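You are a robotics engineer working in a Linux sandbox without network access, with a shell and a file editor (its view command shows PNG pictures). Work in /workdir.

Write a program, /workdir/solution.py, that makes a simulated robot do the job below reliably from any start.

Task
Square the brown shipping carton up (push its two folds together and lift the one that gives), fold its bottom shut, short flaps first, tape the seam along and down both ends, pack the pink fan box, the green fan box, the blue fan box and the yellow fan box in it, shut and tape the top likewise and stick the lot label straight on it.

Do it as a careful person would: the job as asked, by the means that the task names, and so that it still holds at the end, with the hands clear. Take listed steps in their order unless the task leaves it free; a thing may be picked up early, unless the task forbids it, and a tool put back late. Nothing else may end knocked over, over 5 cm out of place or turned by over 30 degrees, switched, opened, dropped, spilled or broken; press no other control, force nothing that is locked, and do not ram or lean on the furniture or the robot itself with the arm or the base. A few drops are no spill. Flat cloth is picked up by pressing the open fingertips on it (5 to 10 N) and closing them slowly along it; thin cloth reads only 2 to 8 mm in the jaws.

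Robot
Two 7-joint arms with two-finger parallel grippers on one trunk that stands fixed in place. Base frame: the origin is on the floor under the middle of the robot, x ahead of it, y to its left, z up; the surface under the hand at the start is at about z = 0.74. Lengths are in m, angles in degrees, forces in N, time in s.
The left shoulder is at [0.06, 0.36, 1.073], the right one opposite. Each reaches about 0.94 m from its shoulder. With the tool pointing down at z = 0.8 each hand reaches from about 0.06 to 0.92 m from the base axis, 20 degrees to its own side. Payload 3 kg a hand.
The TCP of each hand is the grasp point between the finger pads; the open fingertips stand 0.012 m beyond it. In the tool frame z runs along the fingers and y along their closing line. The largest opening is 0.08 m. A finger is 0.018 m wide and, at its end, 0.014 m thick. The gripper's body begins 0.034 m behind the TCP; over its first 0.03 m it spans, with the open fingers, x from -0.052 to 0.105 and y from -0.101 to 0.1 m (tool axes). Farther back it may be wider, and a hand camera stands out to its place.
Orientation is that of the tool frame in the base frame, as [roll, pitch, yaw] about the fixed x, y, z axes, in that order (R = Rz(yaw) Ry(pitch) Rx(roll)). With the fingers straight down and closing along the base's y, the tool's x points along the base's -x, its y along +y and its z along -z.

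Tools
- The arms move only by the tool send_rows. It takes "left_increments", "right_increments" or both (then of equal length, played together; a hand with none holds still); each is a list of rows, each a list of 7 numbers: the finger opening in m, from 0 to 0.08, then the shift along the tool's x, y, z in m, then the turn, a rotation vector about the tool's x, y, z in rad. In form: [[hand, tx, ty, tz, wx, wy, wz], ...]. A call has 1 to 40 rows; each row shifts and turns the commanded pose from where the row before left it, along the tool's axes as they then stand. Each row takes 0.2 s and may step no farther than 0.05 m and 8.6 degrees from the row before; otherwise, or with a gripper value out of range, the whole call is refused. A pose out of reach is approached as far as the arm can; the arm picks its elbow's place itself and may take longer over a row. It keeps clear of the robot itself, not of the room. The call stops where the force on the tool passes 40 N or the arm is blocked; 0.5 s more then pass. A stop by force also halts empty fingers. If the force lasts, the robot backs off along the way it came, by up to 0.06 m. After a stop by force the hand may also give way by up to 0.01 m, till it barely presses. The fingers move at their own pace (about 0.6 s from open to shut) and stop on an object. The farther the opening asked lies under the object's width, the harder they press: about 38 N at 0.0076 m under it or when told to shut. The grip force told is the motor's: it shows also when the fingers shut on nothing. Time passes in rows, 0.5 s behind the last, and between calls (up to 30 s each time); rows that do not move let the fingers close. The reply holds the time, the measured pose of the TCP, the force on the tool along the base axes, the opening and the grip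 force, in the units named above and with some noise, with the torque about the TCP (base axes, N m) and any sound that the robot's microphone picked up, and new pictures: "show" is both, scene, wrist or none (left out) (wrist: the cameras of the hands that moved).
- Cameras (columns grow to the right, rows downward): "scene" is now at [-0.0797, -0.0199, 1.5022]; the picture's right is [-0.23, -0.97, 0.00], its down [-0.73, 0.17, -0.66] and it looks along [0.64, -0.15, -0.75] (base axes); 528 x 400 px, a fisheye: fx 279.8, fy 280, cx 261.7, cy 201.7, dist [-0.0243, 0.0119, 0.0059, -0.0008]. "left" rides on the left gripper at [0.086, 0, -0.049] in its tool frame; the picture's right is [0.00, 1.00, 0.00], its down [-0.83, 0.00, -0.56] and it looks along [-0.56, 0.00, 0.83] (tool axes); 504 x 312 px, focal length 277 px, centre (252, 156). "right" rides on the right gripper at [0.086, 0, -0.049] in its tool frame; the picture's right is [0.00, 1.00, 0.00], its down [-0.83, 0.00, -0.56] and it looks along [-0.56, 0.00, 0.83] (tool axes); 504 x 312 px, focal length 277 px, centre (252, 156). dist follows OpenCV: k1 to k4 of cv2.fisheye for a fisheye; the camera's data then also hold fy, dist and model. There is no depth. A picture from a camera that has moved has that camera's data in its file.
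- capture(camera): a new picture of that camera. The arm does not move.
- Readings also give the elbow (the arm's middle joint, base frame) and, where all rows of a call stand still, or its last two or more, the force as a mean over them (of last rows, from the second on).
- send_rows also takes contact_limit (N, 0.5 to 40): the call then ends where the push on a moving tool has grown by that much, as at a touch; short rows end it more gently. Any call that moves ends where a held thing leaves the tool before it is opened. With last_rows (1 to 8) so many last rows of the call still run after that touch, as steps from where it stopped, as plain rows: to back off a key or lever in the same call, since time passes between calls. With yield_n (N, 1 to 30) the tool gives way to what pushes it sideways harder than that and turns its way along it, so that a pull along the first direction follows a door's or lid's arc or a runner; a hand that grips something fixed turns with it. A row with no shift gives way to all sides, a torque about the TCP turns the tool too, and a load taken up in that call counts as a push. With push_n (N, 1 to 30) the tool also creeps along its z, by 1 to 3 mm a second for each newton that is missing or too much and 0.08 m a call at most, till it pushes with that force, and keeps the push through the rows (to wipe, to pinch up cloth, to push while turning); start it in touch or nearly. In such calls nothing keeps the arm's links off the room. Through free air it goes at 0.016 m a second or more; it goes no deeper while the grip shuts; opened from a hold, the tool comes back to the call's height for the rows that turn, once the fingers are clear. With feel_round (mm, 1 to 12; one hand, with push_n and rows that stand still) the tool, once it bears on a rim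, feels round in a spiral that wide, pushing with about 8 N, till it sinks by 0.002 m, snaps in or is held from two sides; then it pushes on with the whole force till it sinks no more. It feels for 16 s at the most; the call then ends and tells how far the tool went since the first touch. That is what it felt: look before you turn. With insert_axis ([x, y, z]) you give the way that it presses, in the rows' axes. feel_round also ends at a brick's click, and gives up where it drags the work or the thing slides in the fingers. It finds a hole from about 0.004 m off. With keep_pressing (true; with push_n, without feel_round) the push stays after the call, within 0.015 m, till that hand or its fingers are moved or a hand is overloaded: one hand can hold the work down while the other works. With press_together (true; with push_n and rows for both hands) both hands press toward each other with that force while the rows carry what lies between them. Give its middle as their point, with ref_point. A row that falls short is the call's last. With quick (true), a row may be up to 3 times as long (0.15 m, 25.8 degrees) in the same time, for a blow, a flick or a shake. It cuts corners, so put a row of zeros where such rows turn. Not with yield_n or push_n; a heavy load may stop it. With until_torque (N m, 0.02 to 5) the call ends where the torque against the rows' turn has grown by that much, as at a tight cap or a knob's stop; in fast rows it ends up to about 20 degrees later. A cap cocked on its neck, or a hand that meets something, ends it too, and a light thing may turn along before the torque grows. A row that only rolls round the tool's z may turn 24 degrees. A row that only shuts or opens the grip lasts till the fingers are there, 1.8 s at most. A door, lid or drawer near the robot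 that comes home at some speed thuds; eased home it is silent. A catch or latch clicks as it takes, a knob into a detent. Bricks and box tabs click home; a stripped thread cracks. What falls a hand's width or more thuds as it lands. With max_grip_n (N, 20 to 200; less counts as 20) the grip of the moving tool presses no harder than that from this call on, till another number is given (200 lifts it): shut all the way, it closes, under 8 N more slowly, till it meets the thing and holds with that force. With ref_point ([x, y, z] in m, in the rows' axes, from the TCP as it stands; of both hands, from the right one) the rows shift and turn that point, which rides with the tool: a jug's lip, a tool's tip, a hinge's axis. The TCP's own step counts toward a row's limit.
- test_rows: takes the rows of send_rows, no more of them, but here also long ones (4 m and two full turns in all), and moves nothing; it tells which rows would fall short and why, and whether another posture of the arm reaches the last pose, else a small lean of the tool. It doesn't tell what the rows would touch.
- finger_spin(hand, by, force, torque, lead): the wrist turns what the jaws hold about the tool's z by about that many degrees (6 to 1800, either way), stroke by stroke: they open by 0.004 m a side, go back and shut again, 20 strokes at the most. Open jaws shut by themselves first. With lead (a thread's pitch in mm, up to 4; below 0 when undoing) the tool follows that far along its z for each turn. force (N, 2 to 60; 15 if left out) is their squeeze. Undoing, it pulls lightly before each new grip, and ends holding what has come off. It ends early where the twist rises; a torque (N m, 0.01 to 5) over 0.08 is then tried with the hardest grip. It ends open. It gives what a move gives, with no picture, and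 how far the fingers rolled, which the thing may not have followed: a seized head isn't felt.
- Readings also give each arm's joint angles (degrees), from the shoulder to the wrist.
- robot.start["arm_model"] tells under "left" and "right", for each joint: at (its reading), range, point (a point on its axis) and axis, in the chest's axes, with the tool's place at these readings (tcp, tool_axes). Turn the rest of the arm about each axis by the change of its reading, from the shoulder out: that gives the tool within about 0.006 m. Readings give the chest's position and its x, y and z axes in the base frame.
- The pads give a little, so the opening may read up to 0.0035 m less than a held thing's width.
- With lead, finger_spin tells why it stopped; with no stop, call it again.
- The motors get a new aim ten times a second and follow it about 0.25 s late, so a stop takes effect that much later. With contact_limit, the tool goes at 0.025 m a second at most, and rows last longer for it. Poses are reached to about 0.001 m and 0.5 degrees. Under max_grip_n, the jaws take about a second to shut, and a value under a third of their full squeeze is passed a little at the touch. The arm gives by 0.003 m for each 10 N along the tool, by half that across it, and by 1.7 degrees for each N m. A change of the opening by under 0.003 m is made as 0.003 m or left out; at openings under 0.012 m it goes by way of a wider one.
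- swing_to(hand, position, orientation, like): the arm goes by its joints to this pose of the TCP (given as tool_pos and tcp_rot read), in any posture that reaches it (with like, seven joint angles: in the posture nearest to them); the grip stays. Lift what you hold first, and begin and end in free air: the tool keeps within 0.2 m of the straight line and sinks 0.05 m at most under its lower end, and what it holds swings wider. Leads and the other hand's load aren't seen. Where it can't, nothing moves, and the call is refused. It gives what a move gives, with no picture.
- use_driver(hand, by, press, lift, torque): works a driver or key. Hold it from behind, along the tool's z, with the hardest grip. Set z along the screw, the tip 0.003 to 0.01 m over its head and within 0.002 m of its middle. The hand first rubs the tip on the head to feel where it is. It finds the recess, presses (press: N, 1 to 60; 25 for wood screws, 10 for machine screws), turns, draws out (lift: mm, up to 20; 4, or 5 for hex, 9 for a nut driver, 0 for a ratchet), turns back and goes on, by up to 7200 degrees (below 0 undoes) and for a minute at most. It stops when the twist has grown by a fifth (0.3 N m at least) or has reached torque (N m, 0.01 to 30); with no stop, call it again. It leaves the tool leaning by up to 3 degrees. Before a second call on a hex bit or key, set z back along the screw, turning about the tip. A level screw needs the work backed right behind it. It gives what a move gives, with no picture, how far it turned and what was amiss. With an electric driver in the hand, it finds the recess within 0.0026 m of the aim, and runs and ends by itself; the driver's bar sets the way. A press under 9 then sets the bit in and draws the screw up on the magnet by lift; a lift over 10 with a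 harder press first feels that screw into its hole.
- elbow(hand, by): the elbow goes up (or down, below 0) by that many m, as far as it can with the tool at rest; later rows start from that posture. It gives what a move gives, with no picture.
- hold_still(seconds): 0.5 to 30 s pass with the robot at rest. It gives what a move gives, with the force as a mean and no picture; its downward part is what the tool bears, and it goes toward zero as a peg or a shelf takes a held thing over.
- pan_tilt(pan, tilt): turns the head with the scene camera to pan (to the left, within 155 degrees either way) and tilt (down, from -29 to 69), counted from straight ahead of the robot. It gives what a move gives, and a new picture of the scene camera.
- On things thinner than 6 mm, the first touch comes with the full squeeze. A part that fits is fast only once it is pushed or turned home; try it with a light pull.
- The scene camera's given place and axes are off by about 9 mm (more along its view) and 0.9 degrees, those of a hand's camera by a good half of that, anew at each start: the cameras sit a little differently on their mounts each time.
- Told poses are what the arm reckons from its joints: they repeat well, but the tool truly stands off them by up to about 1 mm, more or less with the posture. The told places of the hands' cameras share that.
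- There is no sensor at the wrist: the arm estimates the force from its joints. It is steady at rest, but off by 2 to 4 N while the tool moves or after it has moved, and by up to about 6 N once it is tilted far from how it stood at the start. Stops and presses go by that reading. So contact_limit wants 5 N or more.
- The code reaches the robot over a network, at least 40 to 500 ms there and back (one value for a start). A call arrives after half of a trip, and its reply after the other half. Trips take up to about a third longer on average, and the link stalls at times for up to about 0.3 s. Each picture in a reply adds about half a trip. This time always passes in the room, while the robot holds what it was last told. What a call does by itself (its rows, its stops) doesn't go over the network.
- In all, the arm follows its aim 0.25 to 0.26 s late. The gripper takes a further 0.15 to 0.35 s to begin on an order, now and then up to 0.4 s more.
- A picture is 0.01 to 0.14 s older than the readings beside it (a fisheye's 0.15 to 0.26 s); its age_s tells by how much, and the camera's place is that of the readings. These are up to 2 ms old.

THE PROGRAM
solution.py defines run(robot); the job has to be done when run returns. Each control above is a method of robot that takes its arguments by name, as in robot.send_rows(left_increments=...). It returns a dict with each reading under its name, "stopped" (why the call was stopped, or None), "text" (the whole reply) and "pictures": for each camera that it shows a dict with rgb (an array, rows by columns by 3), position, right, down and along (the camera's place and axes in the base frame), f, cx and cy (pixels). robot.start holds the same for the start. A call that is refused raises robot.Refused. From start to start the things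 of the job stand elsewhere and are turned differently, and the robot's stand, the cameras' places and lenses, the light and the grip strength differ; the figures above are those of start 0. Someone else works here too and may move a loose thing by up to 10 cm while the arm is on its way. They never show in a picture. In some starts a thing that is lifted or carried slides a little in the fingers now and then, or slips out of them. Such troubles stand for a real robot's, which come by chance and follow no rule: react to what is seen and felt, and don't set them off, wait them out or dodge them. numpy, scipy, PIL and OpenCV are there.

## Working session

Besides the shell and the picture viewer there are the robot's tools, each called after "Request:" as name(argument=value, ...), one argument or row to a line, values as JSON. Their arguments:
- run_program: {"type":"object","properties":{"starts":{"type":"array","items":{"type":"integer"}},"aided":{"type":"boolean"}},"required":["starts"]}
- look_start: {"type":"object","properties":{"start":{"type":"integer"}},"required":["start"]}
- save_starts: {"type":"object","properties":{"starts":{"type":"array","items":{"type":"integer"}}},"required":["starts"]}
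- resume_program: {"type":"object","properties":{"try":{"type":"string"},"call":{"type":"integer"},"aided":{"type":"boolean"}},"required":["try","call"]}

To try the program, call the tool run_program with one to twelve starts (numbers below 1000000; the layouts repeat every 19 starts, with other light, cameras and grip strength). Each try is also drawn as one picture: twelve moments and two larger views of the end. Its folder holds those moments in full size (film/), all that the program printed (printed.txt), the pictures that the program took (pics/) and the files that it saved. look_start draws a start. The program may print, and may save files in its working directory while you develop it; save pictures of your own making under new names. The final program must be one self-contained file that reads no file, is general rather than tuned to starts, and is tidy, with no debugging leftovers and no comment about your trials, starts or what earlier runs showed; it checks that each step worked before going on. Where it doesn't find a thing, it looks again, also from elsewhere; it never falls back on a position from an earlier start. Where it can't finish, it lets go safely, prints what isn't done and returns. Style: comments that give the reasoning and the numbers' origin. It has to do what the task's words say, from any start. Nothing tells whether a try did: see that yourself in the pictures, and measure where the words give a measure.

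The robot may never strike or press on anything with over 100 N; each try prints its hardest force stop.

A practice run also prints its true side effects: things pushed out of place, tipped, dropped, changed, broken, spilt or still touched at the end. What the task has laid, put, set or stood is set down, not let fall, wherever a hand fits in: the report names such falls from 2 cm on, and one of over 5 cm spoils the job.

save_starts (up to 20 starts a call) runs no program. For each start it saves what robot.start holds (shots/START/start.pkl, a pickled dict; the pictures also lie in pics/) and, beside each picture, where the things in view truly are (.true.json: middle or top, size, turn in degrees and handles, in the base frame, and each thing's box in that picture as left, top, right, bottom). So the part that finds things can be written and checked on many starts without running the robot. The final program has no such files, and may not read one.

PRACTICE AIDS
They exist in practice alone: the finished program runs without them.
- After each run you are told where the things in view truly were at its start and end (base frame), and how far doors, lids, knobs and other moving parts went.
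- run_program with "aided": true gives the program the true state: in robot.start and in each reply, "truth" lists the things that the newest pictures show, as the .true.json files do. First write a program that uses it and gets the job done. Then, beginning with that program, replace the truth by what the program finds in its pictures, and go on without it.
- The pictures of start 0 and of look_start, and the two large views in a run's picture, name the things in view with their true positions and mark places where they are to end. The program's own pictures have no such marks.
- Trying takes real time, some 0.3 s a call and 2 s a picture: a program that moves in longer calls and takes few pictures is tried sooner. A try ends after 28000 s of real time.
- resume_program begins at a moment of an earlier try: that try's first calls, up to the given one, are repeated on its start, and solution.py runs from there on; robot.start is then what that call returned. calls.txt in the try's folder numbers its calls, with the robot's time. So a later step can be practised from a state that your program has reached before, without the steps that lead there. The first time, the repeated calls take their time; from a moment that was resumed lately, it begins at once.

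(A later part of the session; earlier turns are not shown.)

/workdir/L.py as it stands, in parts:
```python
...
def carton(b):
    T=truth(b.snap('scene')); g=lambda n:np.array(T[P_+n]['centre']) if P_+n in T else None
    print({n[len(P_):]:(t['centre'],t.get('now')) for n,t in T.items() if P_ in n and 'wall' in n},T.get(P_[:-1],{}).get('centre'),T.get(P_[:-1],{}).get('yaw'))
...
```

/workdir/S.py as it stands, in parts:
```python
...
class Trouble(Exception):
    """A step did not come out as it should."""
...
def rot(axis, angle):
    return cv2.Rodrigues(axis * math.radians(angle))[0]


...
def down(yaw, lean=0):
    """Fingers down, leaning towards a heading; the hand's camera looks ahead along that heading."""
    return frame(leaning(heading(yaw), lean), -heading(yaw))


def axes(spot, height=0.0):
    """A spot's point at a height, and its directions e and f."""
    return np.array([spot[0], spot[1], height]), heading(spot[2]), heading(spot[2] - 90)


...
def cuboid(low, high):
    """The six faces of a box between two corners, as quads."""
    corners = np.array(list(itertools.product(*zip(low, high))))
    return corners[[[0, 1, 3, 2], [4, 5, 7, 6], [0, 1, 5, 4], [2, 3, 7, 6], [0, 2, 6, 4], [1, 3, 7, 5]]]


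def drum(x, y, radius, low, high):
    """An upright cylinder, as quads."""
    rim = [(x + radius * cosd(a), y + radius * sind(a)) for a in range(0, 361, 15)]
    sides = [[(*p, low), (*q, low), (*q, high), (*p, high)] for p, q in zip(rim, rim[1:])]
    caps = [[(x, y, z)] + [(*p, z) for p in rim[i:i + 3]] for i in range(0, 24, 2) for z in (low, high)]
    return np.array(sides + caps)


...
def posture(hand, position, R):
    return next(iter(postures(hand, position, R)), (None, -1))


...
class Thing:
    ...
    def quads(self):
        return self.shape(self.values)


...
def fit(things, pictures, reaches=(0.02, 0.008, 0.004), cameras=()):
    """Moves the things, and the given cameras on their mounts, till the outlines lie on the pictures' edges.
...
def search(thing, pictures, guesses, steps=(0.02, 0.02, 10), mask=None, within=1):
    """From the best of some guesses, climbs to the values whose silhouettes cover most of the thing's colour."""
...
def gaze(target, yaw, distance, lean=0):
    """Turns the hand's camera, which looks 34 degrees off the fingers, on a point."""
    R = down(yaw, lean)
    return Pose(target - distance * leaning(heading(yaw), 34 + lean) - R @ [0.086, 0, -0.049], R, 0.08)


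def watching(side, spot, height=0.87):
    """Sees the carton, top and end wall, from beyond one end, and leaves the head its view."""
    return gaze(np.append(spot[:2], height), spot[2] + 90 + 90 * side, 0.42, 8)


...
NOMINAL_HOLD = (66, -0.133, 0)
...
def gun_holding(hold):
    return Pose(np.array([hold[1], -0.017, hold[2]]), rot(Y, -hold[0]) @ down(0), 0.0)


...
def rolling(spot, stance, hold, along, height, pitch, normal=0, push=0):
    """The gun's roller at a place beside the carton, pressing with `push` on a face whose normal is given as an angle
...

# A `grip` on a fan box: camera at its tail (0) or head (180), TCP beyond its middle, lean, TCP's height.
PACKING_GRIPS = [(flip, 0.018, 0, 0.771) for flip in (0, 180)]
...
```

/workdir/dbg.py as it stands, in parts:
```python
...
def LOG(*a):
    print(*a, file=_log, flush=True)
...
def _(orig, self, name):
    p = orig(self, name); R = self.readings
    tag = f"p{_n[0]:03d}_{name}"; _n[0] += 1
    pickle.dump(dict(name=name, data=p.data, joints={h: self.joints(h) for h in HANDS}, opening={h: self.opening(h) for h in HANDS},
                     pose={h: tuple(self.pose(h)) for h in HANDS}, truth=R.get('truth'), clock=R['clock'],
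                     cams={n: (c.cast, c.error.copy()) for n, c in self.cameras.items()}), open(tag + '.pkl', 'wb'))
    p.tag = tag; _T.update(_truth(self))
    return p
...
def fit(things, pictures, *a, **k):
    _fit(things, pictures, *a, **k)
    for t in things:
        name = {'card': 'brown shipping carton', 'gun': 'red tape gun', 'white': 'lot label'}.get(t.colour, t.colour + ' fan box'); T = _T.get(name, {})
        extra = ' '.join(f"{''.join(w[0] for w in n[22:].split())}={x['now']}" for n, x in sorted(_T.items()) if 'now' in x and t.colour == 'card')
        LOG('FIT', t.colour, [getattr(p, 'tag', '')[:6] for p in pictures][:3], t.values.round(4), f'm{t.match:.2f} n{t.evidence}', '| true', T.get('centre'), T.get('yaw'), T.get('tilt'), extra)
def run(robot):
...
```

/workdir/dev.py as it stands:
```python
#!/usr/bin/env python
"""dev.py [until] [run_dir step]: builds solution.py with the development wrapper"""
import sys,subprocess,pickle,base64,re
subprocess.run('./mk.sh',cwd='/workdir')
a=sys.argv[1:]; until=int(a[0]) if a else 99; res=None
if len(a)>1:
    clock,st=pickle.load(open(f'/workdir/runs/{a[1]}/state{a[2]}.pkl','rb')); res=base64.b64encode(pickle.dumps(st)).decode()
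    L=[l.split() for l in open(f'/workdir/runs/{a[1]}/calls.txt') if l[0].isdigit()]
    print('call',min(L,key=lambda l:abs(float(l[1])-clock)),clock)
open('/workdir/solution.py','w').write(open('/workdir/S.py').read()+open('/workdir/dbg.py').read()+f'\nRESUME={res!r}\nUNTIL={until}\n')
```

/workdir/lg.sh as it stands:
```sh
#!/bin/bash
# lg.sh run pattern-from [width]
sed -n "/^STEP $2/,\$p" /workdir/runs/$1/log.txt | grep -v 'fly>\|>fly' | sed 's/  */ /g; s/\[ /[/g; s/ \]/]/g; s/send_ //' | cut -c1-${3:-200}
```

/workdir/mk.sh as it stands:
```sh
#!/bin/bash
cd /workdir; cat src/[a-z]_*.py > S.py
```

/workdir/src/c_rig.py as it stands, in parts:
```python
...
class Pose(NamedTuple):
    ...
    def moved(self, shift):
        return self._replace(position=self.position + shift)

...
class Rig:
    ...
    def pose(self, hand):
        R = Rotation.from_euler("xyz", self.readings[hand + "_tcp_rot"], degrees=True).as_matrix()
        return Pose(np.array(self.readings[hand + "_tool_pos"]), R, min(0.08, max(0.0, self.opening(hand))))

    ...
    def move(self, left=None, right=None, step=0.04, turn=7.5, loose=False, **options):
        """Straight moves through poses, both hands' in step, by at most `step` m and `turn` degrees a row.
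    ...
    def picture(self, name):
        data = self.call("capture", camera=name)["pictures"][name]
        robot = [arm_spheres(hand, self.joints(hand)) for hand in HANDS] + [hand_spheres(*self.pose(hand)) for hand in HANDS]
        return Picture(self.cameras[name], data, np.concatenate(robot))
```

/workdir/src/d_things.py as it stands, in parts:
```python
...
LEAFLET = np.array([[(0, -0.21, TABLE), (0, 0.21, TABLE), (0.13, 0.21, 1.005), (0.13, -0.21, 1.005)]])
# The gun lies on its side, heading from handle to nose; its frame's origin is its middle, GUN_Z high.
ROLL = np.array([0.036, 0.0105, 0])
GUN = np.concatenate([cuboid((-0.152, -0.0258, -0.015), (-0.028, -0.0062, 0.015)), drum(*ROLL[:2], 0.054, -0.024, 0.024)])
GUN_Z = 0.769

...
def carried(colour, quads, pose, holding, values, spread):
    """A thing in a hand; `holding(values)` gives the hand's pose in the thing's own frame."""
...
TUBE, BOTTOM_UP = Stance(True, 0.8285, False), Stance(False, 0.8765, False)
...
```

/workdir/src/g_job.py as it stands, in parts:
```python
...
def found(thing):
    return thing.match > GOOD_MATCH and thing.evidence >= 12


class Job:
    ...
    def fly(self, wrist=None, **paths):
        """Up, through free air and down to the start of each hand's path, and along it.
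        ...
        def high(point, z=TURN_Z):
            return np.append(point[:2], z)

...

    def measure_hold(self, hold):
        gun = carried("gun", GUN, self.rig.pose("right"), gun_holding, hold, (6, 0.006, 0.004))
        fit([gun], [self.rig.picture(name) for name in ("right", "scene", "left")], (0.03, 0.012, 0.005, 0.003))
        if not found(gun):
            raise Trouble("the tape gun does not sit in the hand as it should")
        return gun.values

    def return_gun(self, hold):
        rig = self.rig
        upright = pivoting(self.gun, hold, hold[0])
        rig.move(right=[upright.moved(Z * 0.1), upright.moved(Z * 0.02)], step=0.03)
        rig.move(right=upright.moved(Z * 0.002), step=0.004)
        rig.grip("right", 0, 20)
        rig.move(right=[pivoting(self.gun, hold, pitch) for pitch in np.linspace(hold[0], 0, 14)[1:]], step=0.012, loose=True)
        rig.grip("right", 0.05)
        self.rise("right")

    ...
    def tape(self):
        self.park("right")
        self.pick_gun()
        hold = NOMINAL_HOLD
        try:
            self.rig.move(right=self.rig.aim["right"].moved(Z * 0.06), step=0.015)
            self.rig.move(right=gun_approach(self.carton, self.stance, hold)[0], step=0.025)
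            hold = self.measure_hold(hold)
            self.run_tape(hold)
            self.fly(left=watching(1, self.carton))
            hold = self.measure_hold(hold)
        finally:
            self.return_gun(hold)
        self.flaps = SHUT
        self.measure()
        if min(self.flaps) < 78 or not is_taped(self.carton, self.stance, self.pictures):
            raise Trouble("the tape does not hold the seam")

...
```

View /workdir/v/a.png

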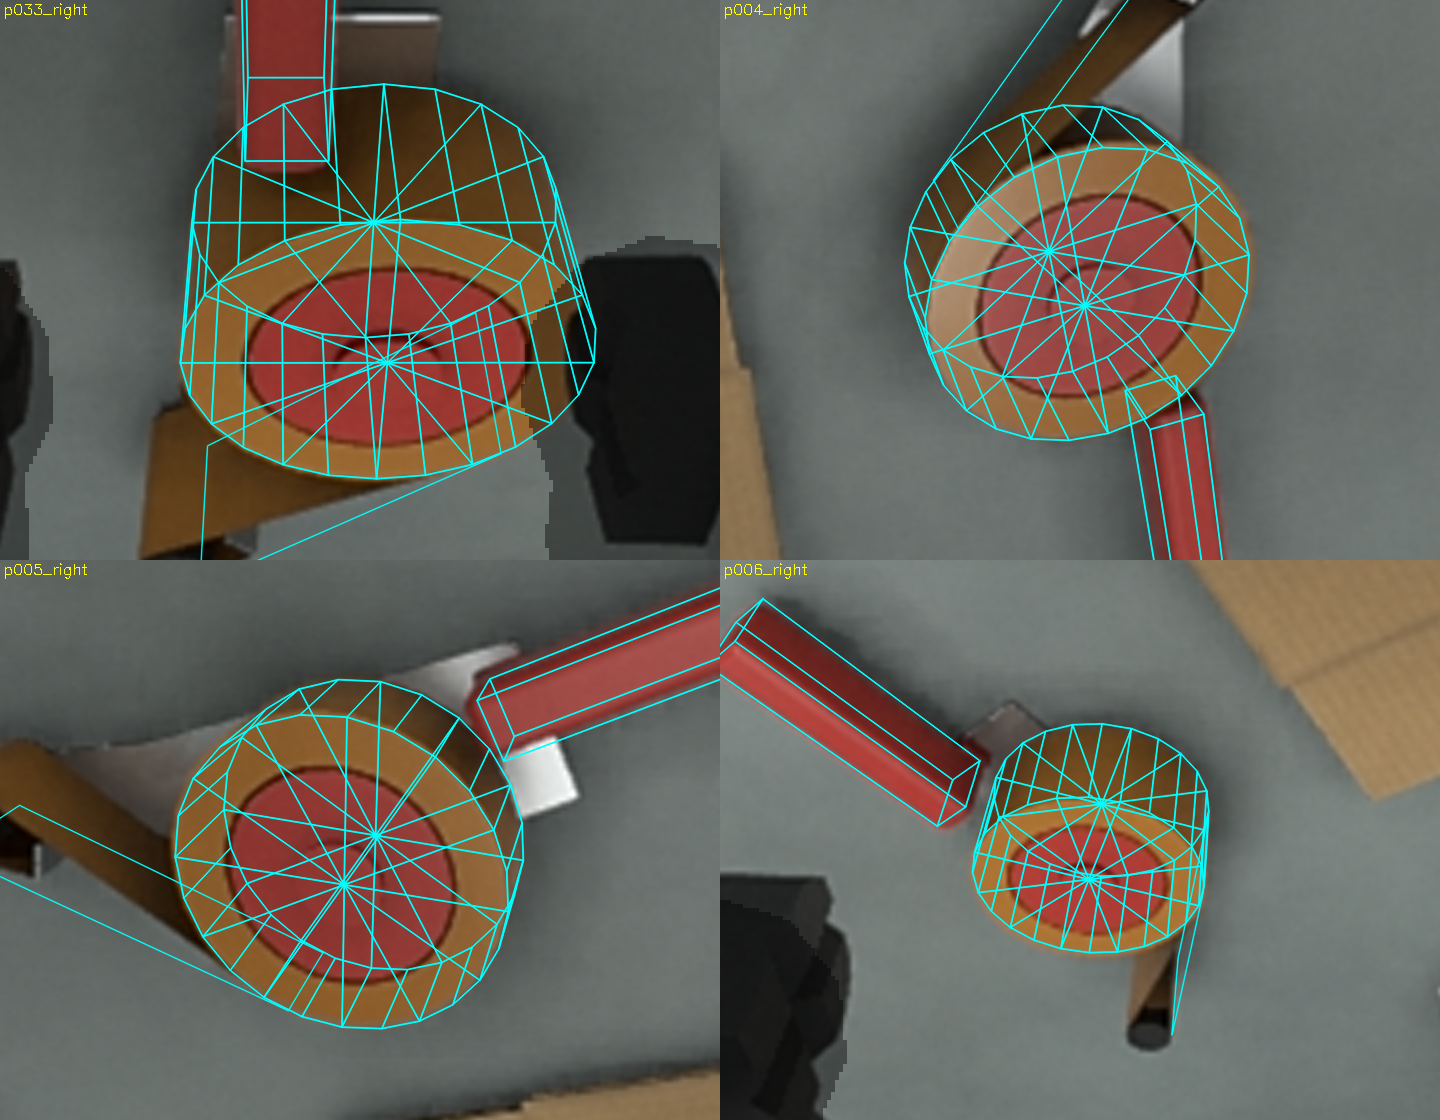

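```bash
cd /workdir && python - <<'EOF'
p='src/d_things.py'; s=open(p).read()
s=s.replace('''GUN = np.concatenate([cuboid((-0.152, -0.0258, -0.015), (-0.028, -0.0062, 0.015)), drum(*ROLL[:2], 0.054, -0.024, 0.024)])
''','''GUN = np.concatenate([cuboid((-0.152, -0.0258, -0.015), (-0.0265, -0.0062, 0.015)), drum(*ROLL[:2], 0.054, -0.024, 0.024),
                      [[(0.084, 0.035, -0.024), (0.084, 0.035, 0.024), (0.131, -0.056, 0.024), (0.131, -0.056, -0.024)]]])
''').replace("# The gun lies on its side, heading from handle to nose; its frame's origin is its middle, GUN_Z high.","# The gun (handle, roll and tape) lies on its side, heading from handle to nose; its frame's origin is GUN_Z high.")
open(p,'w').write(s)
p='src/g_job.py'; s=open(p).read()
a=s.index('    def measure_hold(self, hold):'); b=s.index('    def return_gun(')
s=s[:a]+'''    def measure_hold(self, hold):
        """The left camera looks at the held gun along its side plate, which then hides nothing."""
        gun = carried("gun", GUN, self.rig.pose("right"), gun_holding, hold, (6, 0.006, 0.004))
        middle = gun.quads()[:6].mean((0, 1)) * 0.4 + gun.quads()[6:].mean((0, 1)) * 0.6
        self.fly(left=[watching(1, self.carton), gaze(middle, self.carton[2] + 165, 0.3, 21)])
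        pictures = [self.rig.picture("left")]
        self.rig.move(left=watching(1, self.carton))
        search(gun, pictures, [(hold[0] + turn, *hold[1:]) for turn in range(-20, 21, 5)], (3, 0.006, 0))
        fit([gun], pictures, (0.008, 0.005, 0.003))
        if not found(gun):
            raise Trouble("the tape gun does not sit in the hand as it should")
        return gun.values

'''+s[b:]
s=s.replace('''            self.fly(left=watching(1, self.carton))
            hold = self.measure_hold(hold)
''','''            hold = self.measure_hold(hold)
''')
open(p,'w').write(s)
EOF
./dev.py 99 065_start4 5
```

```text
call ['146', '361.2', 's', 'send_rows'] 361.2
```

Request:
resume_program(
  try="065_start4",
  call=146,
  aided=true,
)

```text
start 4: the program ran to its end; ended at 438 s after 28 calls; force stops 0; side effects: none; picture: runs/066_start4/film.png
truly, at the start (base frame, m): brown shipping carton middle [0.545, -0.085, 0.742], turned -90.0 degrees; pink fan box middle [0.51, 0.115, 0.759], turned 0.0 degrees; brown shipping carton inside top [0.5, -0.085, 0.828], turned -90.0 degrees; green fan box middle [0.643, 0.307, 0.759], turned 76.0 degrees; blue fan box middle [0.512, 0.334, 0.759], turned 163.0 degrees; yellow fan box middle [0.744, 0.33, 0.759], turned -110.0 degrees; lot label middle [0.695, 0.13, 0.815], turned -90.0 degrees; brown shipping carton left wall middle [0.545, -0.05, 0.749], turned to 2.0 degrees (shut 90.0, open 0.0); brown shipping carton left bottom flap middle [0.455, -0.05, 0.749], turned to 0.0 degrees (shut 90.0, open 0.0); brown shipping carton front bottom flap middle [0.451, -0.085, 0.742], turned to 0.0 degrees (shut 90.0, open 0.0); brown shipping carton left top flap middle [0.635, -0.05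, 0.749], turned to 0.0 degrees (shut 90.0, open 0.0); brown shipping carton back wall middle [0.545, -0.255, 0.752], turned to 178.0 degrees (shut 90.0, open 0.0); brown shipping carton front top flap middle [0.639, -0.085, 0.742], turned to 0.0 degrees (shut 90.0, open 0.0); brown shipping carton back bottom flap middle [0.451, -0.255, 0.752], turned to 0.0 degrees (shut 90.0, open 0.0); brown shipping carton back top flap middle [0.639, -0.255, 0.752], turned to 0.0 degrees (shut 90.0, open 0.0); label feeder middle [0.721, 0.13, 0.777], turned -90.0 degrees
truly, at the end (base frame, m): brown shipping carton middle [0.397, -0.182, 0.876], turned -100.0 degrees; pink fan box middle [0.478, 0.231, 0.759], turned 0.0 degrees; green fan box middle [0.643, 0.307, 0.759], turned 76.0 degrees; blue fan box middle [0.512, 0.334, 0.759], turned 163.0 degrees; yellow fan box middle [0.744, 0.33, 0.759], turned -110.0 degrees; lot label middle [0.695, 0.13, 0.815], turned -90.0 degrees; brown shipping carton right wall middle [0.461, -0.319, 0.876], turned to 89.1 degrees (shut 90.0, open 0.0); brown shipping carton right bottom flap middle [0.469, -0.276, 0.923], turned to 90.2 degrees (shut 90.0, open 0.0); brown shipping carton front bottom flap middle [0.429, -0.188, 0.956], turned to 47.4 degrees (shut 90.0, open 0.0)
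truly, parts that move: brown shipping carton left wall turns from 90 (shut) to 0 (open) degrees: 2 at the start, 2 to 134.1 on the way, 89.1 at the end; brown shipping carton left bottom flap turns from 90 (shut) to 0 (open) degrees: 0 at the start, 0 to 154 on the way, 93.8 at the end; brown shipping carton front bottom flap turns from 90 (shut) to 0 (open) degrees: 0 at the start, 0 to 81.3 on the way, 47.4 at the end; brown shipping carton left top flap turns from 90 (shut) to 0 (open) degrees: 0 at the start, 0 to 0 on the way, -0 at the end; brown shipping carton back wall turns from 90 (shut) to 0 (open) degrees: 178 at the start, 45.9 to 178 on the way, 90.9 at the end; brown shipping carton front top flap turns from 90 (shut) to 0 (open) degrees: 0 at the start, 0 to 1.5 on the way, 0.5 at the end; brown shipping carton back bottom flap turns from 90 (shut) to 0 (open) degrees: 0 at the start, 0 to 81.4 on the way, 47.5 at the end; brown shipping carton back top flap turns from 90 (shut) to 0 (open) degrees: 0 at the start, -0.4 to 1.7 on the way, 1.5 at the end
TROUBLE in 5 tape the bottom : a move ended early (left hand out of reach, approached as far as the arm can)
```

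```bash
cd /workdir; cat > lq.sh <<'EOF'
#!/bin/bash
# lq.sh run step [width]: the log without joints and box fits
./lg.sh $1 $2 400 | sed 's/ J\[[^]]*\]//g; s/ | true/ |/; s/^ //; s/ (the readings.*//' | grep -v "^FIT \(pink\|green\|blue\|yellow\) \['p..._s'\]" | grep -v '^\(File\|~\|\^\|raise\|try\|self\.\|hold =\)' | sed -E 's/ [a-z_]+>/ /; s/\b(bbf|btf|fbf|ftf|lbf|ltf|rbf|rtf|rw|bw)=-?0\.[0-9] //g' | cut -c1-${3:-200}
EOF
chmod +x lq.sh; ./lq.sh $(ls runs | tail -1) 5
```

```text
STEP 5 tape the bottom 363.7 cpu 1 carton [0.482 -0.199 80.0299] work [0.478 -0.2 80.]
374.2 pick_gun:1659 R [0.462 -0.552 0.92] F[0 0 -1] o0.050 
FIT gun ['p000_r', 'p001_s'] [0.5888 -0.5114 10.1707] m0.90 n226 | [0.589, -0.511, 0.769] 10.0 0 
378.6 pick_gun:1659 R [0.462 -0.552 0.815] F[0 1 0] o0.050 
FIT gun ['p002_r', 'p003_s'] [0.5883 -0.511 10.2158] m0.88 n114 | [0.589, -0.511, 0.769] 10.0 0 
382.9 pick_gun:1668 R [0.462 -0.551 0.769] F[0 0 -1] o0.050 
386.9 pick_gun:1669 R [0.462 -0.551 0.769] F[0 0 -1] o0.022 
393.9 pick_gun:1670 R [0.565 -0.532 0.965] F[-2 0 -2] o0.022 
396.0 pick_gun:1671 R [0.565 -0.532 0.965] F[-2 0 0] o0.022 
398.5 tape:1728 R [0.566 -0.532 1.025] F[1 0 -5] o0.022 
402.1 tape:1729 R [0.313 -0.576 1.212] F[1 0 -6] o0.022 
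411.5 return_gun:1692 R [0.565 -0.532 0.985] F[-1 0 -4] o0.022 
413.5 return_gun:1693 R [0.566 -0.531 0.969] F[-3 0 1] o0.022 
415.6 return_gun:1694 R [0.565 -0.531 0.968] F[-3 0 0] o0.022 
422.2 return_gun:1695 R [0.462 -0.55 0.772] F[-4 0 7] o0.022 
426.6 return_gun:1696 R [0.46 -0.551 0.772] F[0 0 0] o0.050 
429.2 rise:1260 R [0.46 -0.551 1.1] F[0 0 -2] o0.050 
TROUBLE a move ended early (left hand out of reach, approached as far as the arm can) Traceback (most recent call last):
<run_path>.Trouble: a move ended early (left hand out of reach, approached as far as the arm can)
```

```bash
cd /workdir && cat k21.py | head -40; cat > k32.py <<'EOF'
from off import *
works=[(0.478,-0.2,80),(0.55,-0.26,65),(0.6,-0.2,70),(0.45,-0.1,90),(0.52,-0.2,70),(0.45,-0.26,75),(0.6,-0.06,80)]
for al,near,pitch,yaw,lean in [(-0.1,0.1,-55,165,21),(-0.05,0.1,-55,165,21),(0,0.1,-55,165,21),(-0.05,0.1,-55,175,21),(-0.05,0.15,-55,165,21)]:
  print(al,near,pitch,yaw,lean)
  for w in works:
    pose=rolling(w,BOTTOM_UP,NOMINAL_HOLD,al,0.09,pitch).moved(-near*axes(w)[2])
    H=gun_holding(NOMINAL_HOLD); mid=(np.array([-0.01,0,0])-H.position)@H.R@pose.R.T+pose.position
    g=gaze(mid,w[2]+yaw,0.3,lean)
    print('  ',w,mid.round(2),g.position.round(2),round(posture('right',pose.position,pose.R)[1]),round(posture('left',g.position,g.R)[1]))
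EOF
python k32.py
```

```text
from k19 import *
import time,sys
def layout(s):
    tb,th=L[s]; T=lay.things(s); c,g,l,lf=[np.array(v) for v in th[:4]]
    B={k:np.array([*T[k+' fan box']['centre'][:2],T[k+' fan box']['yaw']]) for k in BOX_COLOURS}
    if 'lot label' in T: l=np.array([*T['lot label']['centre'][:2],wrap(T['lot label']['yaw']+90,180)])
    if s==16: c[2]=176
    c[2]=c[2]%180 if s!=16 else c[2]
    return tb,c,g,l,lf,B
if __name__=='__main__':
  ims=[]
  for s in (map(int,sys.argv[1:]) if sys.argv[1:] else range(19)):
    tb,c,g,l,lf,B=layout(s); blocks=feeder_blocks(l)+leaflet_blocks(lf)+gun_blocks(g); t0=time.time(); P=layout_polys(tb,[c,g,l,lf,*B.values()])
    try:
        W=plan_work(tb,l,blocks); sc=list(trials(work_uses(W),blocks)); t1=time.time()
        P.append((rect(W,-.124,.124,-.0885,.0885),(255,0,255)))
        print(s,'W',W.round(2),round(depth_on(tb,W),2),round(min(sc),2),np.argmin(sc),'nose',round(gap(nose_use(W),feeder_blocks(l)),3),round(t1-t0,1),end=' | ')
        Q=plan_squaring(c,W,tb,blocks); sc=list(trials(squaring_uses(Q,W),blocks)); P.append((rect(Q,-.206,.206,-.1365,.1365),(255,200,0)))
        print('Q',Q.round(2),round(min(sc),2),np.argmin(sc),round(time.time()-t1,1),end=' | ')
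        if Q is not c: print([v.round(2) for v in plan_drag(c,Q,tb,blocks)[1:-1]],end='')
        K=plan_labelling(W,l,tb,blocks); print(' K',(K-W).round(2)[:2],round(min(filled(('left',peeling(l,p)))[1] for p in(-.035,0,.115)),1)); P.append((rect(K,-.124,.124,-.0885,.0885),(0,200,0)))
    except Trouble as e: print(s,e)
    ims.append(plan_img(P,str(s)))
  mont(ims,4)
-0.1 0.1 -55 165 21
   (0.478, -0.2, 80) [ 0.35 -0.33  1.17] [ 0.42 -0.19  1.33] 54 21
   (0.55, -0.26, 65) [ 0.4  -0.35  1.17] [ 0.49 -0.24  1.33] 53 -1
   (0.6, -0.2, 70) [ 0.46 -0.3   1.17] [ 0.54 -0.18  1.33] 60 -1
   (0.45, -0.1, 90) [ 0.35 -0.25  1.17] [ 0.39 -0.1   1.33] 53 50
   (0.52, -0.2, 70) [ 0.38 -0.3   1.17] [ 0.46 -0.18  1.33] 50 -1
   (0.45, -0.26, 75) [ 0.32 -0.37  1.17] [ 0.39 -0.25  1.33] 53 0
   (0.6, -0.06, 80) [ 0.48 -0.19  1.17] [ 0.54 -0.05  1.33] 63 20
-0.05 0.1 -55 165 21
   (0.478, -0.2, 80) [ 0.36 -0.28  1.17] [ 0.43 -0.14  1.33] 52 32
   (0.55, -0.26, 65) [ 0.42 -0.3   1.17] [ 0.51 -0.19  1.33] 52 -1
   (0.6, -0.2, 70) [ 0.47 -0.26  1.17] [ 0.56 -0.13  1.33] 59 -1
   (0.45, -0.1, 90) [ 0.35 -0.2   1.17] [ 0.39 -0.05  1.33] 51 57
   (0.52, -0.2, 70) [ 0.39 -0.26  1.17] [ 0.48 -0.13  1.33] 48 12
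   (0.45, -0.26, 75) [ 0.33 -0.33  1.17] [ 0.4  -0.2   1.33] 49 19
   (0.6, -0.06, 80) [ 0.48 -0.14  1.17] [ 0.55 -0.    1.33] 63 27
0 0.1 -55 165 21
   (0.478, -0.2, 80) [ 0.37 -0.23  1.17] [ 0.43 -0.09  1.33] 50 40
   (0.55, -0.26, 65) [ 0.44 -0.26  1.17] [ 0.54 -0.15  1.33] 51 -1
   (0.6, -0.2, 70) [ 0.49 -0.21  1.17] [ 0.58 -0.09  1.33] 59 -1
   (0.45, -0.1, 90) [ 0.35 -0.15  1.17] [ 0.39 -0.    1.33] 50 62
   (0.52, -0.2, 70) [ 0.41 -0.21  1.17] [ 0.5  -0.09  1.33] 47 20
   (0.45, -0.26, 75) [ 0.34 -0.28  1.17] [ 0.42 -0.15  1.33] 47 30
   (0.6, -0.06, 80) [ 0.49 -0.09  1.17] [0.56 0.05 1.33] 65 31
-0.05 0.1 -55 175 21
   (0.478, -0.2, 80) [ 0.36 -0.28  1.17] [ 0.4  -0.13  1.33] 52 42
   (0.55, -0.26, 65) [ 0.42 -0.3   1.17] [ 0.49 -0.18  1.33] 52 -1
   (0.6, -0.2, 70) [ 0.47 -0.26  1.17] [ 0.54 -0.12  1.33] 59 -1
   (0.45, -0.1, 90) [ 0.35 -0.2   1.17] [ 0.36 -0.05  1.33] 51 63
   (0.52, -0.2, 70) [ 0.39 -0.26  1.17] [ 0.46 -0.12  1.33] 48 29
   (0.45, -0.26, 75) [ 0.33 -0.33  1.17] [ 0.38 -0.19  1.33] 49 33
   (0.6, -0.06, 80) [ 0.48 -0.14  1.17] [0.52 0.01 1.33] 63 40
-0.05 0.15 -55 165 21
   (0.478, -0.2, 80) [ 0.31 -0.27  1.17] [ 0.38 -0.13  1.33] 46 43
   (0.55, -0.26, 65) [ 0.37 -0.28  1.17] [ 0.47 -0.17  1.33] 45 -1
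   (0.6, -0.2, 70) [ 0.43 -0.24  1.17] [ 0.51 -0.12  1.33] 51 2
   (0.45, -0.1, 90) [ 0.3  -0.2   1.17] [ 0.34 -0.05  1.33] 45 63
   (0.52, -0.2, 70) [ 0.35 -0.24  1.17] [ 0.43 -0.12  1.33] 42 31
   (0.45, -0.26, 75) [ 0.28 -0.31  1.17] [ 0.35 -0.19  1.33] 44 33
   (0.6, -0.06, 80) [ 0.44 -0.13  1.17] [0.5  0.01 1.33] 55 41
```

```bash
cd /workdir && python - <<'EOF'
p='src/e_poses.py'; s=open(p).read()
s=s.replace('''# A `grip` on a fan box''','''# The held gun is shown to the left camera above the work, where both arms reach well. The camera looks along the
# side plate, which then hides nothing.
SHOWING = {"left": gaze(np.array([0.36, -0.31, 1.19]), -105, 0.3, 21),
           "right": rolling((0.36, -0.2, 90), BOTTOM_UP, NOMINAL_HOLD, -0.06, 0.11, -55)}

# A `grip` on a fan box''')
open(p,'w').write(s)
p='src/g_job.py'; s=open(p).read()
a=s.index('    def measure_hold(self, hold):'); b=s.index('        search(gun, pictures, [(hold')
s=s[:a]+'''    def measure_hold(self, hold):
        rig = self.rig
        self.fly(left=watching(1, self.carton))
        before = dict(rig.aim)
        rig.move(**SHOWING, step=0.03)
        gun, pictures = carried("gun", GUN, rig.pose("right"), gun_holding, hold, (6, 0.006, 0.004)), [rig.picture("left")]
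        rig.move(**before, step=0.03)
'''+s[b:]
open(p,'w').write(s)
p='dbg.py'; s=open(p).read()
s=s.replace("""        LOG('FIT',""","""        if t.colour == 'gun' and len(t.values) == 3 and t.spread[0] > 1 and T:
            P = _P[0]; c, h = (np.array(T['centre']) - P.position) @ P.R, (np.array(T['handles'][0]) - P.position) @ P.R
            a = math.degrees(math.atan2((c - h)[2], -(c - h)[0])); m = -(rot(Y, -a) @ down(0) @ c)
            extra = f'TRUEHOLD {a:.1f} {m[0]:.4f} {m[2]:.4f}'
        LOG('FIT',""")
s=s.replace("    p.tag = tag;","    _P[0] = self.pose('right'); p.tag = tag;").replace("_T = {}","_T = {}; _P = [0]")
open(p,'w').write(s)
EOF
./dev.py 99 065_start4 5; python -c "
from S import *
for h,p in SHOWING.items(): print(h,p.position,posture(h,p.position,p.R))"
```

```text
call ['146', '361.2', 's', 'send_rows'] 361.2
left [ 0.39827873 -0.16714182  1.34714713] (array([ 42.86593773,   8.82383472,  10.55446199,  71.3446231 ,
        14.79129264,  86.80898473, -51.        ]), np.float64(31.34462310021047))
right [ 0.36       -0.39000514  1.28307205] (array([-18.17774788, -22.94476116,  -3.51692689, 112.17943367,
        23.21896083, 125.41751916, -21.        ]), np.float64(53.5824808440411))
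```

Request:
resume_program(
  try="065_start4",
  call=146,
  aided=true,
)

```text
start 4: the program ran to its end; ended at 1005 s after 272 calls; force stops 0; side effects: none; picture: runs/067_start4/film.png
truly, at the start (base frame, m): brown shipping carton middle [0.545, -0.085, 0.742], turned -90.0 degrees; pink fan box middle [0.51, 0.115, 0.759], turned 0.0 degrees; brown shipping carton inside top [0.5, -0.085, 0.828], turned -90.0 degrees; green fan box middle [0.643, 0.307, 0.759], turned 76.0 degrees; blue fan box middle [0.512, 0.334, 0.759], turned 163.0 degrees; yellow fan box middle [0.744, 0.33, 0.759], turned -110.0 degrees; lot label middle [0.695, 0.13, 0.815], turned -90.0 degrees; brown shipping carton left wall middle [0.545, -0.05, 0.749], turned to 2.0 degrees (shut 90.0, open 0.0); brown shipping carton left bottom flap middle [0.455, -0.05, 0.749], turned to 0.0 degrees (shut 90.0, open 0.0); brown shipping carton front bottom flap middle [0.451, -0.085, 0.742], turned to 0.0 degrees (shut 90.0, open 0.0); brown shipping carton left top flap middle [0.635, -0.05, 0.749], turned to 0.0 degrees (shut 90.0, open 0.0); brown shipping carton back wall middle [0.545, -0.255, 0.752], turned to 178.0 degrees (shut 90.0, open 0.0); brown shipping carton front top flap middle [0.639, -0.085, 0.742], turned to 0.0 degrees (shut 90.0, open 0.0); brown shipping carton back bottom flap middle [0.451, -0.255, 0.752], turned to 0.0 degrees (shut 90.0, open 0.0); brown shipping carton back top flap middle [0.639, -0.255, 0.752], turned to 0.0 degrees (shut 90.0, open 0.0); label feeder middle [0.721, 0.13, 0.777], turned -90.0 degrees
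truly, at the end (base frame, m): brown shipping carton middle [0.559, -0.219, 0.792], turned -102.0 degrees; pink fan box middle [0.467, -0.3, 0.766], turned -12.0 degrees; brown shipping carton inside top [0.474, -0.202, 0.748], turned -102.0 degrees; green fan box middle [0.503, -0.111, 0.766], turned -10.0 degrees; blue fan box middle [0.479, -0.248, 0.766], turned -15.0 degrees; yellow fan box middle [0.496, -0.173, 0.766], turned 169.0 degrees; lot label middle [0.695, 0.13, 0.815], turned -90.0 degrees; brown shipping carton right top flap middle [0.457, -0.28, 0.842], turned to 86.4 degrees (shut 90.0, open 0.0)
truly, parts that move: brown shipping carton left wall turns from 90 (shut) to 0 (open) degrees: 2 at the start, 2 to 89.1 on the way, 89 at the end; brown shipping carton left bottom flap turns from 90 (shut) to 0 (open) degrees: 0 at the start, 0 to 93.9 on the way, 89.9 at the end; brown shipping carton front bottom flap turns from 90 (shut) to 0 (open) degrees: 0 at the start, 0 to 90.5 on the way, 90.1 at the end; brown shipping carton left top flap turns from 90 (shut) to 0 (open) degrees: 0 at the start, 0 to 94.9 on the way, 88 at the end; brown shipping carton back wall turns from 90 (shut) to 0 (open) degrees: 178 at the start, 90.9 to 178 on the way, 91 at the end; brown shipping carton front top flap turns from 90 (shut) to 0 (open) degrees: 0 at the start, 0 to 90.3 on the way, 49.1 at the end; brown shipping carton back bottom flap turns from 90 (shut) to 0 (open) degrees: 0 at the start, 0 to 90.4 on the way, 90.3 at the end; brown shipping carton back top flap turns from 90 (shut) to 0 (open) degrees: 0 at the start, 0 to 1.2 on the way, 0.5 at the end
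TROUBLE in 12 fold the top flaps : the left arm finds no way to [ 0.39 -0.08  1.1 ]
```

```bash
cd /workdir; ./lq.sh $(ls runs | tail -1) 5 | tail -n +10
```

```text
397.9 tape:1733 R [0.564 -0.533 1.025] F[0 0 -4] o0.022 
401.4 tape:1734 R [0.312 -0.576 1.212] F[2 0 -7] o0.022 
407.1 measure_hold:1685 L [0.399 -0.168 1.348] F[-2 4 -2] o0.080 R [0.357 -0.391 1.282] F[1 -1 -6] o0.022 
410.6 measure_hold:1687 L [0.516 -0.012 1.146] F[-1 2 -2] o0.080 R [0.313 -0.577 1.211] F[1 0 -5] o0.022 
FIT gun ['p004_l'] [67.3113 -0.1346 0.0018] m0.59 n72 | [0.351, -0.301, 1.182] 92.0 91 TRUEHOLD 68.1 -0.1336 0.0015
423.1 run_tape:1711 R [0.509 -0.037 1.155] F[1 -1 -5] o0.022 
426.0 run_tape:1712 L [0.47 -0.268 1.004] F[0 3 -2] o0.080 
430.2 run_tape:1713 L [0.471 -0.269 0.943] F[0 4 19] o0.080 
435.7 run_tape:1714 R [0.499 -0.099 1.201] F[2 5 -6] o0.022 rip, rip 
440.5 run_tape:1716 R [0.492 -0.142 1.217] F[2 2 4] o0.022 rip, rip, rip 
444.2 run_tape:1718 L [0.333 -0.121 1.004] F[2 2 -1] o0.080 rip 
453.1 run_tape:1720 R [0.454 -0.363 1.182] F[-1 0 3] o0.022 rip, rip, rip, rip, rip 
459.9 run_tape:1720 R [0.428 -0.513 1.126] F[1 0 1] o0.022 rip, rip, rip, rip 
462.6 run_tape:1721 L [0.484 -0.18 0.964] F[1 3 -2] o0.080 
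465.2 run_tape:1722 L [0.486 -0.179 0.943] F[-2 5 25] o0.080 
468.9 run_tape:1723 R [0.425 -0.532 1.112] F[0 0 -6] o0.022 
472.4 run_tape:1724 R [0.428 -0.515 1.087] F[1 -4 -5] o0.022 rip 
476.1 run_tape:1725 R [0.41 -0.617 1.073] F[0 -2 -6] o0.022 snap 
478.1 run_tape:1726 L [0.485 -0.179 0.974] F[0 3 -2] o0.080 R [0.315 -0.58 1.212] F[1 -1 -6] o0.022 
489.2 measure_hold:1685 L [0.4 -0.168 1.347] F[0 3 -2] o0.080 R [0.358 -0.392 1.282] F[1 -1 -6] o0.022 
492.9 measure_hold:1687 L [0.515 -0.013 1.146] F[-1 3 0] o0.080 R [0.315 -0.579 1.213] F[0 -1 -6] o0.022 
FIT gun ['p005_l'] [68.1778 -0.1364 0.0024] m0.57 n69 | [0.35, -0.304, 1.179] 94.0 91 TRUEHOLD 68.7 -0.1347 0.0028
497.8 return_gun:1697 R [0.57 -0.533 0.993] F[-2 0 -5] o0.022 
499.7 return_gun:1698 R [0.57 -0.534 0.976] F[-1 0 -4] o0.022 
501.8 return_gun:1699 R [0.57 -0.533 0.976] F[-1 0 -3] o0.022 
508.5 return_gun:1700 R [0.459 -0.555 0.774] F[-4 0 6] o0.022 
511.8 return_gun:1701 R [0.459 -0.555 0.775] F[1 -2 -1] o0.050 
514.6 rise:1265 R [0.456 -0.554 1.1] F[1 -1 -1] o0.050 
FIT card ['p006_s', 'p007_l', 'p008_r'] [0.4824 -0.1999 80.3614 2.8779 92.6848 135.4812 91.811 154.1784] m0.74 n576 | [0.397, -0.182, 0.876] -100.0 90 bbf=90.4 bw=91.0 fbf=90.4 ftf=1.8 lbf=93.9 lw=89.
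STEP 6 lay it on its side 519.9 cpu 1 carton [0.4824 -0.1999 80.3614] work [0.478 -0.2 80.]
FIT card ['p010_s', 'p011_l', 'p012_r'] [0.4821 -0.1999 81.0852 2.4111 92.3624 134.992 89.6211 157.6072] m0.88 n237 | [0.397, -0.182, 0.876] -100.0 90 bbf=90.4 bw=91.0 fbf=90.4 ftf=1.8 lbf=93.9 lw=89.
544.5 turn:1559 L [0.487 -0.056 0.9] F[0 2 -4] o0.020 R [0.438 -0.338 0.9] F[-1 -3 -2] o0.020 
546.4 turn:1562 L [0.487 -0.063 0.9] F[3 16 0] o0.020 R [0.441 -0.33 0.9] F[-1 -15 -1] o0.020 
547.7 turn:1565 L [0.487 -0.062 0.918] F[2 14 -4] o0.020 R [0.441 -0.33 0.919] F[-1 -13 -3] o0.020 
555.8 turn:1568 L [0.568 -0.078 0.886] F[1 13 0] o0.020 R [0.519 -0.346 0.885] F[-1 -11 -2] o0.020 
559.1 turn:1569 L [0.568 -0.078 0.851] F[1 11 2] o0.020 R [0.52 -0.346 0.85] F[-2 -11 -3] o0.020 
560.8 turn:1571 L [0.568 -0.071 0.851] F[-2 -1 -3] o0.020 R [0.517 -0.353 0.85] F[0 0 -2] o0.020 
563.5 turn:1573 L [0.579 -0.001 1.107] F[1 4 0] o0.020 R [0.506 -0.425 1.108] F[0 0 -2] o0.020 
FIT card ['p013_s', 'p014_l', 'p015_r'] [0.519 -0.2077 79.8438 -1.2744 3.6869 3.2 0.9105 3.3163] m0.85 n543 | [0.521, -0.207, 0.915] -100.0 180 bbf=90.4 bw=91.0 fbf=90.4 lbf=93.2 lw=89.0 rbf=91.9 rw=8
STEP 7 stand it upright 573.8 cpu 2 carton [0.519 -0.2077 79.8438] work [0.478 -0.2 80.]
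FIT card ['p017_s', 'p018_l', 'p019_r'] [0.5185 -0.2045 79.6442 2.1638 3.3507 4.4038 -1.0802 5.9817] m0.76 n212 | [0.521, -0.207, 0.915] -100.0 180 bbf=90.4 btf=1.2 bw=91.0 fbf=90.4 lbf=93.2 lw=89.0 r
597.0 turn:1559 L [0.517 -0.061 0.886] F[0 4 -2] o0.020 R [0.466 -0.344 0.887] F[0 -1 -1] o0.020 
599.1 turn:1562 L [0.517 -0.069 0.886] F[1 16 -3] o0.020 R [0.468 -0.336 0.886] F[-4 -12 0] o0.020 
600.5 turn:1565 L [0.517 -0.069 0.906] F[2 14 -4] o0.020 R [0.469 -0.337 0.905] F[-2 -13 -4] o0.020 
609.2 turn:1568 L [0.56 -0.076 0.857] F[2 12 0] o0.020 R [0.512 -0.344 0.856] F[-3 -11 -2] o0.020 
612.5 turn:1569 L [0.558 -0.074 0.826] F[2 13 0] o0.020 R [0.512 -0.346 0.826] F[-1 -10 -1] o0.020 
614.2 turn:1571 L [0.558 -0.066 0.827] F[0 0 -1] o0.020 R [0.511 -0.353 0.826] F[1 -1 -1] o0.020 
617.0 turn:1573 L [0.57 0.002 1.108] F[1 3 -2] o0.020 R [0.497 -0.422 1.108] F[1 -2 -2] o0.020 
FIT card ['p020_s', 'p021_l', 'p022_r'] [0.4875 -0.2014 78.8383 -2.0155 2.5198 -0.0299 1.378 1.7933] m0.78 n505 | [0.572, -0.217, 0.792] -101.0 90 bbf=90.4 btf=1.2 bw=91.0 fbf=90.4 lbf=91.8 lw=89.0 rb
STEP 8 pack the pink fan box 627.2 cpu 3 carton [0.4875 -0.2014 78.8383] work [0.478 -0.2 80.]
645.2 pick_box:1402 L [0.495 0.231 0.9] F[1 2 0] o0.066 
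FIT pink ['p024_l'] [0.4779 0.2305 -0.133] m1.00 n40 | [0.478, 0.231, 0.759] 0.0 0 
648.7 pick_box:1402 L [0.496 0.23 0.816] F[0 2 0] o0.066 
FIT pink ['p025_l'] [0.4763 0.2302 -0.0846] m0.57 n23 | [0.478, 0.231, 0.759] 0.0 0 
652.1 pick_box:1411 L [0.494 0.229 0.772] F[-1 3 0] o0.066 
655.6 pick_box:1412 L [0.494 0.229 0.772] F[-1 3 1] o0.044 
661.8 carry_box:1421 L [0.494 0.231 0.991] F[0 3 -3] o0.044 
665.9 carry_box:1427 L [0.51 -0.221 0.991] F[0 5 -3] o0.044 
FIT pink ['p026_l', 'p027_r'] [0.0142 0.7737 -0.0044] m0.62 n40 | [0.494, -0.22, 0.979] -12.0 13 
670.8 lay_in:1787 L [0.51 -0.221 0.843] F[0 1 0] o0.044 
674.2 lay_in:1789 L [0.507 -0.234 0.786] F[-1 3 -2] o0.044 
676.5 lay_in:1790 L [0.508 -0.234 0.786] F[0 3 -2] o0.058 
679.2 lay_in:1791 L [0.512 -0.208 0.833] F[-1 1 -2] o0.058 
682.0 lay_in:1793 L [0.513 -0.208 0.833] F[-1 1 -2] o0.000 
685.6 lay_in:1795 L [0.513 -0.196 0.78] F[-2 2 1] o0.000 
688.9 lay_in:1796 L [0.507 -0.223 0.78] F[1 5 -1] o0.080 
690.4 lay_in:1797 L [0.513 -0.208 0.803] F[0 1 -2] o0.070 
692.8 lay_in:1798 L [0.512 -0.207 1.003] F[-1 3 -3] o0.070 
FIT card ['p029_s', 'p030_l', 'p031_r'] [0.487 -0.2052 78.339 -2.0756 2.8833 0.1504 0.7176 1.5889] m0.78 n518 | [0.571, -0.222, 0.792] -101.0 90 bbf=90.3 btf=1.1 bw=91.0 fbf=90.3 lbf=91.0 lw=89.0 rbf=
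STEP 9 pack the green fan box 706.1 cpu 4 carton [0.487 -0.2052 78.339] work [0.478 -0.2 80.]
726.8 pick_box:1402 L [0.645 0.323 0.9] F[0 3 -2] o0.066 
FIT green ['p033_l'] [0.6418 0.3064 76.325] m0.95 n38 | [0.643, 0.307, 0.759] 76.0 0 
730.1 pick_box:1402 L [0.646 0.324 0.816] F[-2 2 -2] o0.066 
FIT green ['p034_l'] [0.6414 0.3053 76.2263] m0.60 n24 | [0.643, 0.307, 0.759] 76.0 0 
733.8 pick_box:1411 L [0.646 0.323 0.772] F[0 2 1] o0.066 
737.1 pick_box:1412 L [0.646 0.324 0.772] F[0 2 1] o0.044 
743.0 carry_box:1421 L [0.645 0.323 0.991] F[-1 2 -4] o0.044 
747.5 carry_box:1427 L [0.515 -0.196 0.989] F[-2 3 -3] o0.044 
FIT green ['p035_l', 'p036_r'] [0.0154 0.7752 0.4465] m0.52 n23 | [0.498, -0.19, 0.976] -12.0 13 
752.3 lay_in:1787 L [0.515 -0.196 0.84] F[-1 3 -2] o0.044 
755.8 lay_in:1789 L [0.517 -0.183 0.783] F[-1 2 -1] o0.044 
758.3 lay_in:1790 L [0.517 -0.183 0.783] F[-1 2 1] o0.058 
761.0 lay_in:1791 L [0.511 -0.209 0.83] F[0 3 -2] o0.058 
763.9 lay_in:1793 L [0.511 -0.209 0.829] F[1 3 -2] o0.000 
767.3 lay_in:1795 L [0.507 -0.22 0.777] F[1 3 2] o0.000 
770.7 lay_in:1796 L [0.512 -0.193 0.777] F[-2 0 0] o0.080 
772.2 lay_in:1797 L [0.512 -0.21 0.799] F[0 3 -2] o0.070 
774.5 lay_in:1798 L [0.512 -0.21 1.] F[-1 2 -2] o0.070 
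FIT card ['p038_s', 'p039_l', 'p040_r'] [0.4863 -0.2058 78.1835 -1.593 1.8408 -0.7717 0.9823 1.9751] m0.75 n476 | [0.57, -0.221, 0.792] -102.0 90 bbf=90.3 bw=91.0 fbf=90.3 lbf=90.0 lw=89.0 rbf=90.0 rw
STEP 10 pack the blue fan box 788.0 cpu 5 carton [0.4863 -0.2058 78.1835] work [0.478 -0.2 80.]
805.9 pick_box:1402 L [0.495 0.337 0.9] F[-2 4 0] o0.066 
FIT blue ['p042_l'] [0.5118 0.3332 162.8041] m1.00 n39 | [0.512, 0.334, 0.759] 163.0 0 
809.2 pick_box:1402 L [0.495 0.339 0.816] F[0 2 0] o0.066 
FIT blue ['p043_l'] [0.5129 0.333 162.8903] m0.57 n23 | [0.512, 0.334, 0.759] 163.0 0 
812.7 pick_box:1411 L [0.497 0.339 0.771] F[0 3 0] o0.066 
816.0 pick_box:1412 L [0.497 0.339 0.772] F[1 3 -1] o0.044 
823.4 carry_box:1421 L [0.495 0.339 0.991] F[0 3 -4] o0.044 
829.5 carry_box:1427 L [0.51 -0.225 0.989] F[0 2 -3] o0.044 
FIT blue ['p044_l', 'p045_r'] [0.0141 0.7728 -0.4991] m0.57 n36 | [0.494, -0.224, 0.977] -12.0 13 
834.5 lay_in:1787 L [0.511 -0.225 0.84] F[-1 2 0] o0.044 
838.0 lay_in:1789 L [0.508 -0.238 0.784] F[-1 3 -3] o0.044 
840.4 lay_in:1790 L [0.508 -0.238 0.783] F[-1 2 -2] o0.058 
843.1 lay_in:1791 L [0.514 -0.211 0.83] F[0 2 -2] o0.058 
845.3 lay_in:1798 L [0.513 -0.211 1.001] F[-1 3 -1] o0.070 
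FIT card ['p047_s', 'p048_l', 'p049_r'] [0.4863 -0.2061 78.2332 -1.5244 1.582 -0.9919 1.1557 2.0127] m0.74 n480 | [0.57, -0.222, 0.792] -102.0 90 bbf=90.3 bw=91.0 fbf=90.3 lbf=90.0 lw=89.0 rbf=90.0 rw
STEP 11 pack the yellow fan box 858.6 cpu 5 carton [0.4863 -0.2061 78.2332] work [0.478 -0.2 80.]
879.6 pick_box:1402 L [0.748 0.346 0.9] F[-1 3 1] o0.066 
FIT yellow ['p051_l'] [0.7429 0.3292 70.081] m1.00 n40 | [0.744, 0.33, 0.759] -110.0 0 
883.0 pick_box:1402 L [0.749 0.347 0.816] F[-1 2 0] o0.066 
FIT yellow ['p052_l'] [0.7429 0.3279 70.1281] m0.57 n23 | [0.744, 0.33, 0.759] -110.0 0 
886.6 pick_box:1411 L [0.749 0.346 0.771] F[-1 2 1] o0.066 
889.9 pick_box:1412 L [0.749 0.346 0.771] F[-2 3 1] o0.044 
895.7 carry_box:1421 L [0.749 0.345 0.99] F[-2 3 -4] o0.044 
900.7 carry_box:1427 L [0.517 -0.198 0.989] F[-3 3 -2] o0.044 
FIT yellow ['p053_l', 'p054_r'] [0.014 0.7745 0.8092] m0.73 n30 | [0.502, -0.192, 0.977] 169.0 13 
905.6 lay_in:1787 L [0.518 -0.198 0.839] F[-2 2 -2] o0.044 
909.2 lay_in:1789 L [0.521 -0.185 0.794] F[1 4 -2] o0.044 STOP stopped in row 13 (left hand): the force on the tool changed by as much as was asked; the commanded pose now lies on the row's line, as f
911.7 lay_in:1790 L [0.52 -0.185 0.794] F[-1 3 -2] o0.058 
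914.1 lay_in:1791 L [0.512 -0.212 0.831] F[-1 4 -2] o0.058 
916.2 lay_in:1798 L [0.513 -0.214 1.] F[-2 3 -1] o0.070 
FIT card ['p056_s', 'p057_l', 'p058_r'] [0.4867 -0.2058 78.2419 -1.5144 2.3633 -1.0122 0.9969 2.2224] m0.75 n504 | [0.57, -0.222, 0.792] -102.0 90 bbf=90.3 bw=91.0 fbf=90.2 lbf=90.0 lw=89.0 rbf=90.0 r
STEP 12 fold the top flaps 929.5 cpu 6 carton [0.4867 -0.2058 78.2419] work [0.478 -0.2 80.]
FIT card ['p059_s', 'p060_l', 'p061_r'] [0.4834 -0.2072 78.9871 0.1753 0.3385 1.5763 1.5883 -0.3668] m0.69 n284 | [0.57, -0.222, 0.792] -102.0 90 bbf=90.3 bw=91.0 fbf=90.2 lbf=90.0 lw=89.0 rbf=90.0 rw
949.5 fold_top:1635 L [0.572 -0.12 0.871] F[-1 -4 6] o0.080 R [0.532 -0.32 0.87] F[3 6 6] o0.080 
953.4 fold_top:1636 L [0.544 -0.11 0.864] F[10 -1 14] o0.018 R [0.502 -0.316 0.864] F[11 0 13] o0.019 
956.7 fold_top:1640 L [0.525 -0.105 0.866] F[5 1 3] o0.065 R [0.482 -0.313 0.866] F[6 -1 2] o0.064 
958.5 fold_top:1642 L [0.521 -0.104 0.858] F[3 1 12] o0.064 R [0.478 -0.312 0.858] F[4 1 10] o0.064 
965.5 hold_ fold_top:1643 L [0.521 -0.104 0.858] F[3 1 11] o0.064 R [0.478 -0.312 0.858] F[4 0 9] o0.064 
971.6 fold_top:1645 L [0.546 -0.003 1.07] F[0 2 -1] o0.064 R [0.46 -0.416 1.07] F[1 -2 -2] o0.064 
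987.1 fold_top:1648 R [0.52 -0.213 0.859] F[-6 -1 19] o0.060 
REFUSED swing_to it found no way there; nothing moved
REFUSED swing_to it found no way there; nothing moved
REFUSED swing_to it found no way there; nothing moved
REFUSED swing_to it found no way there; nothing moved
TROUBLE the left arm finds no way to [0.39 -0.08 1.1] Traceback (most recent call last):
<run_path>.Trouble: the left arm finds no way to [0.39 -0.08 1.1]

992.3 let_go:1293 R [0.532 -0.216 0.89] F[0 0 -1] o0.060 
994.5 rise:1265 R [0.531 -0.215 1.094] F[2 0 -1] o0.060 
```

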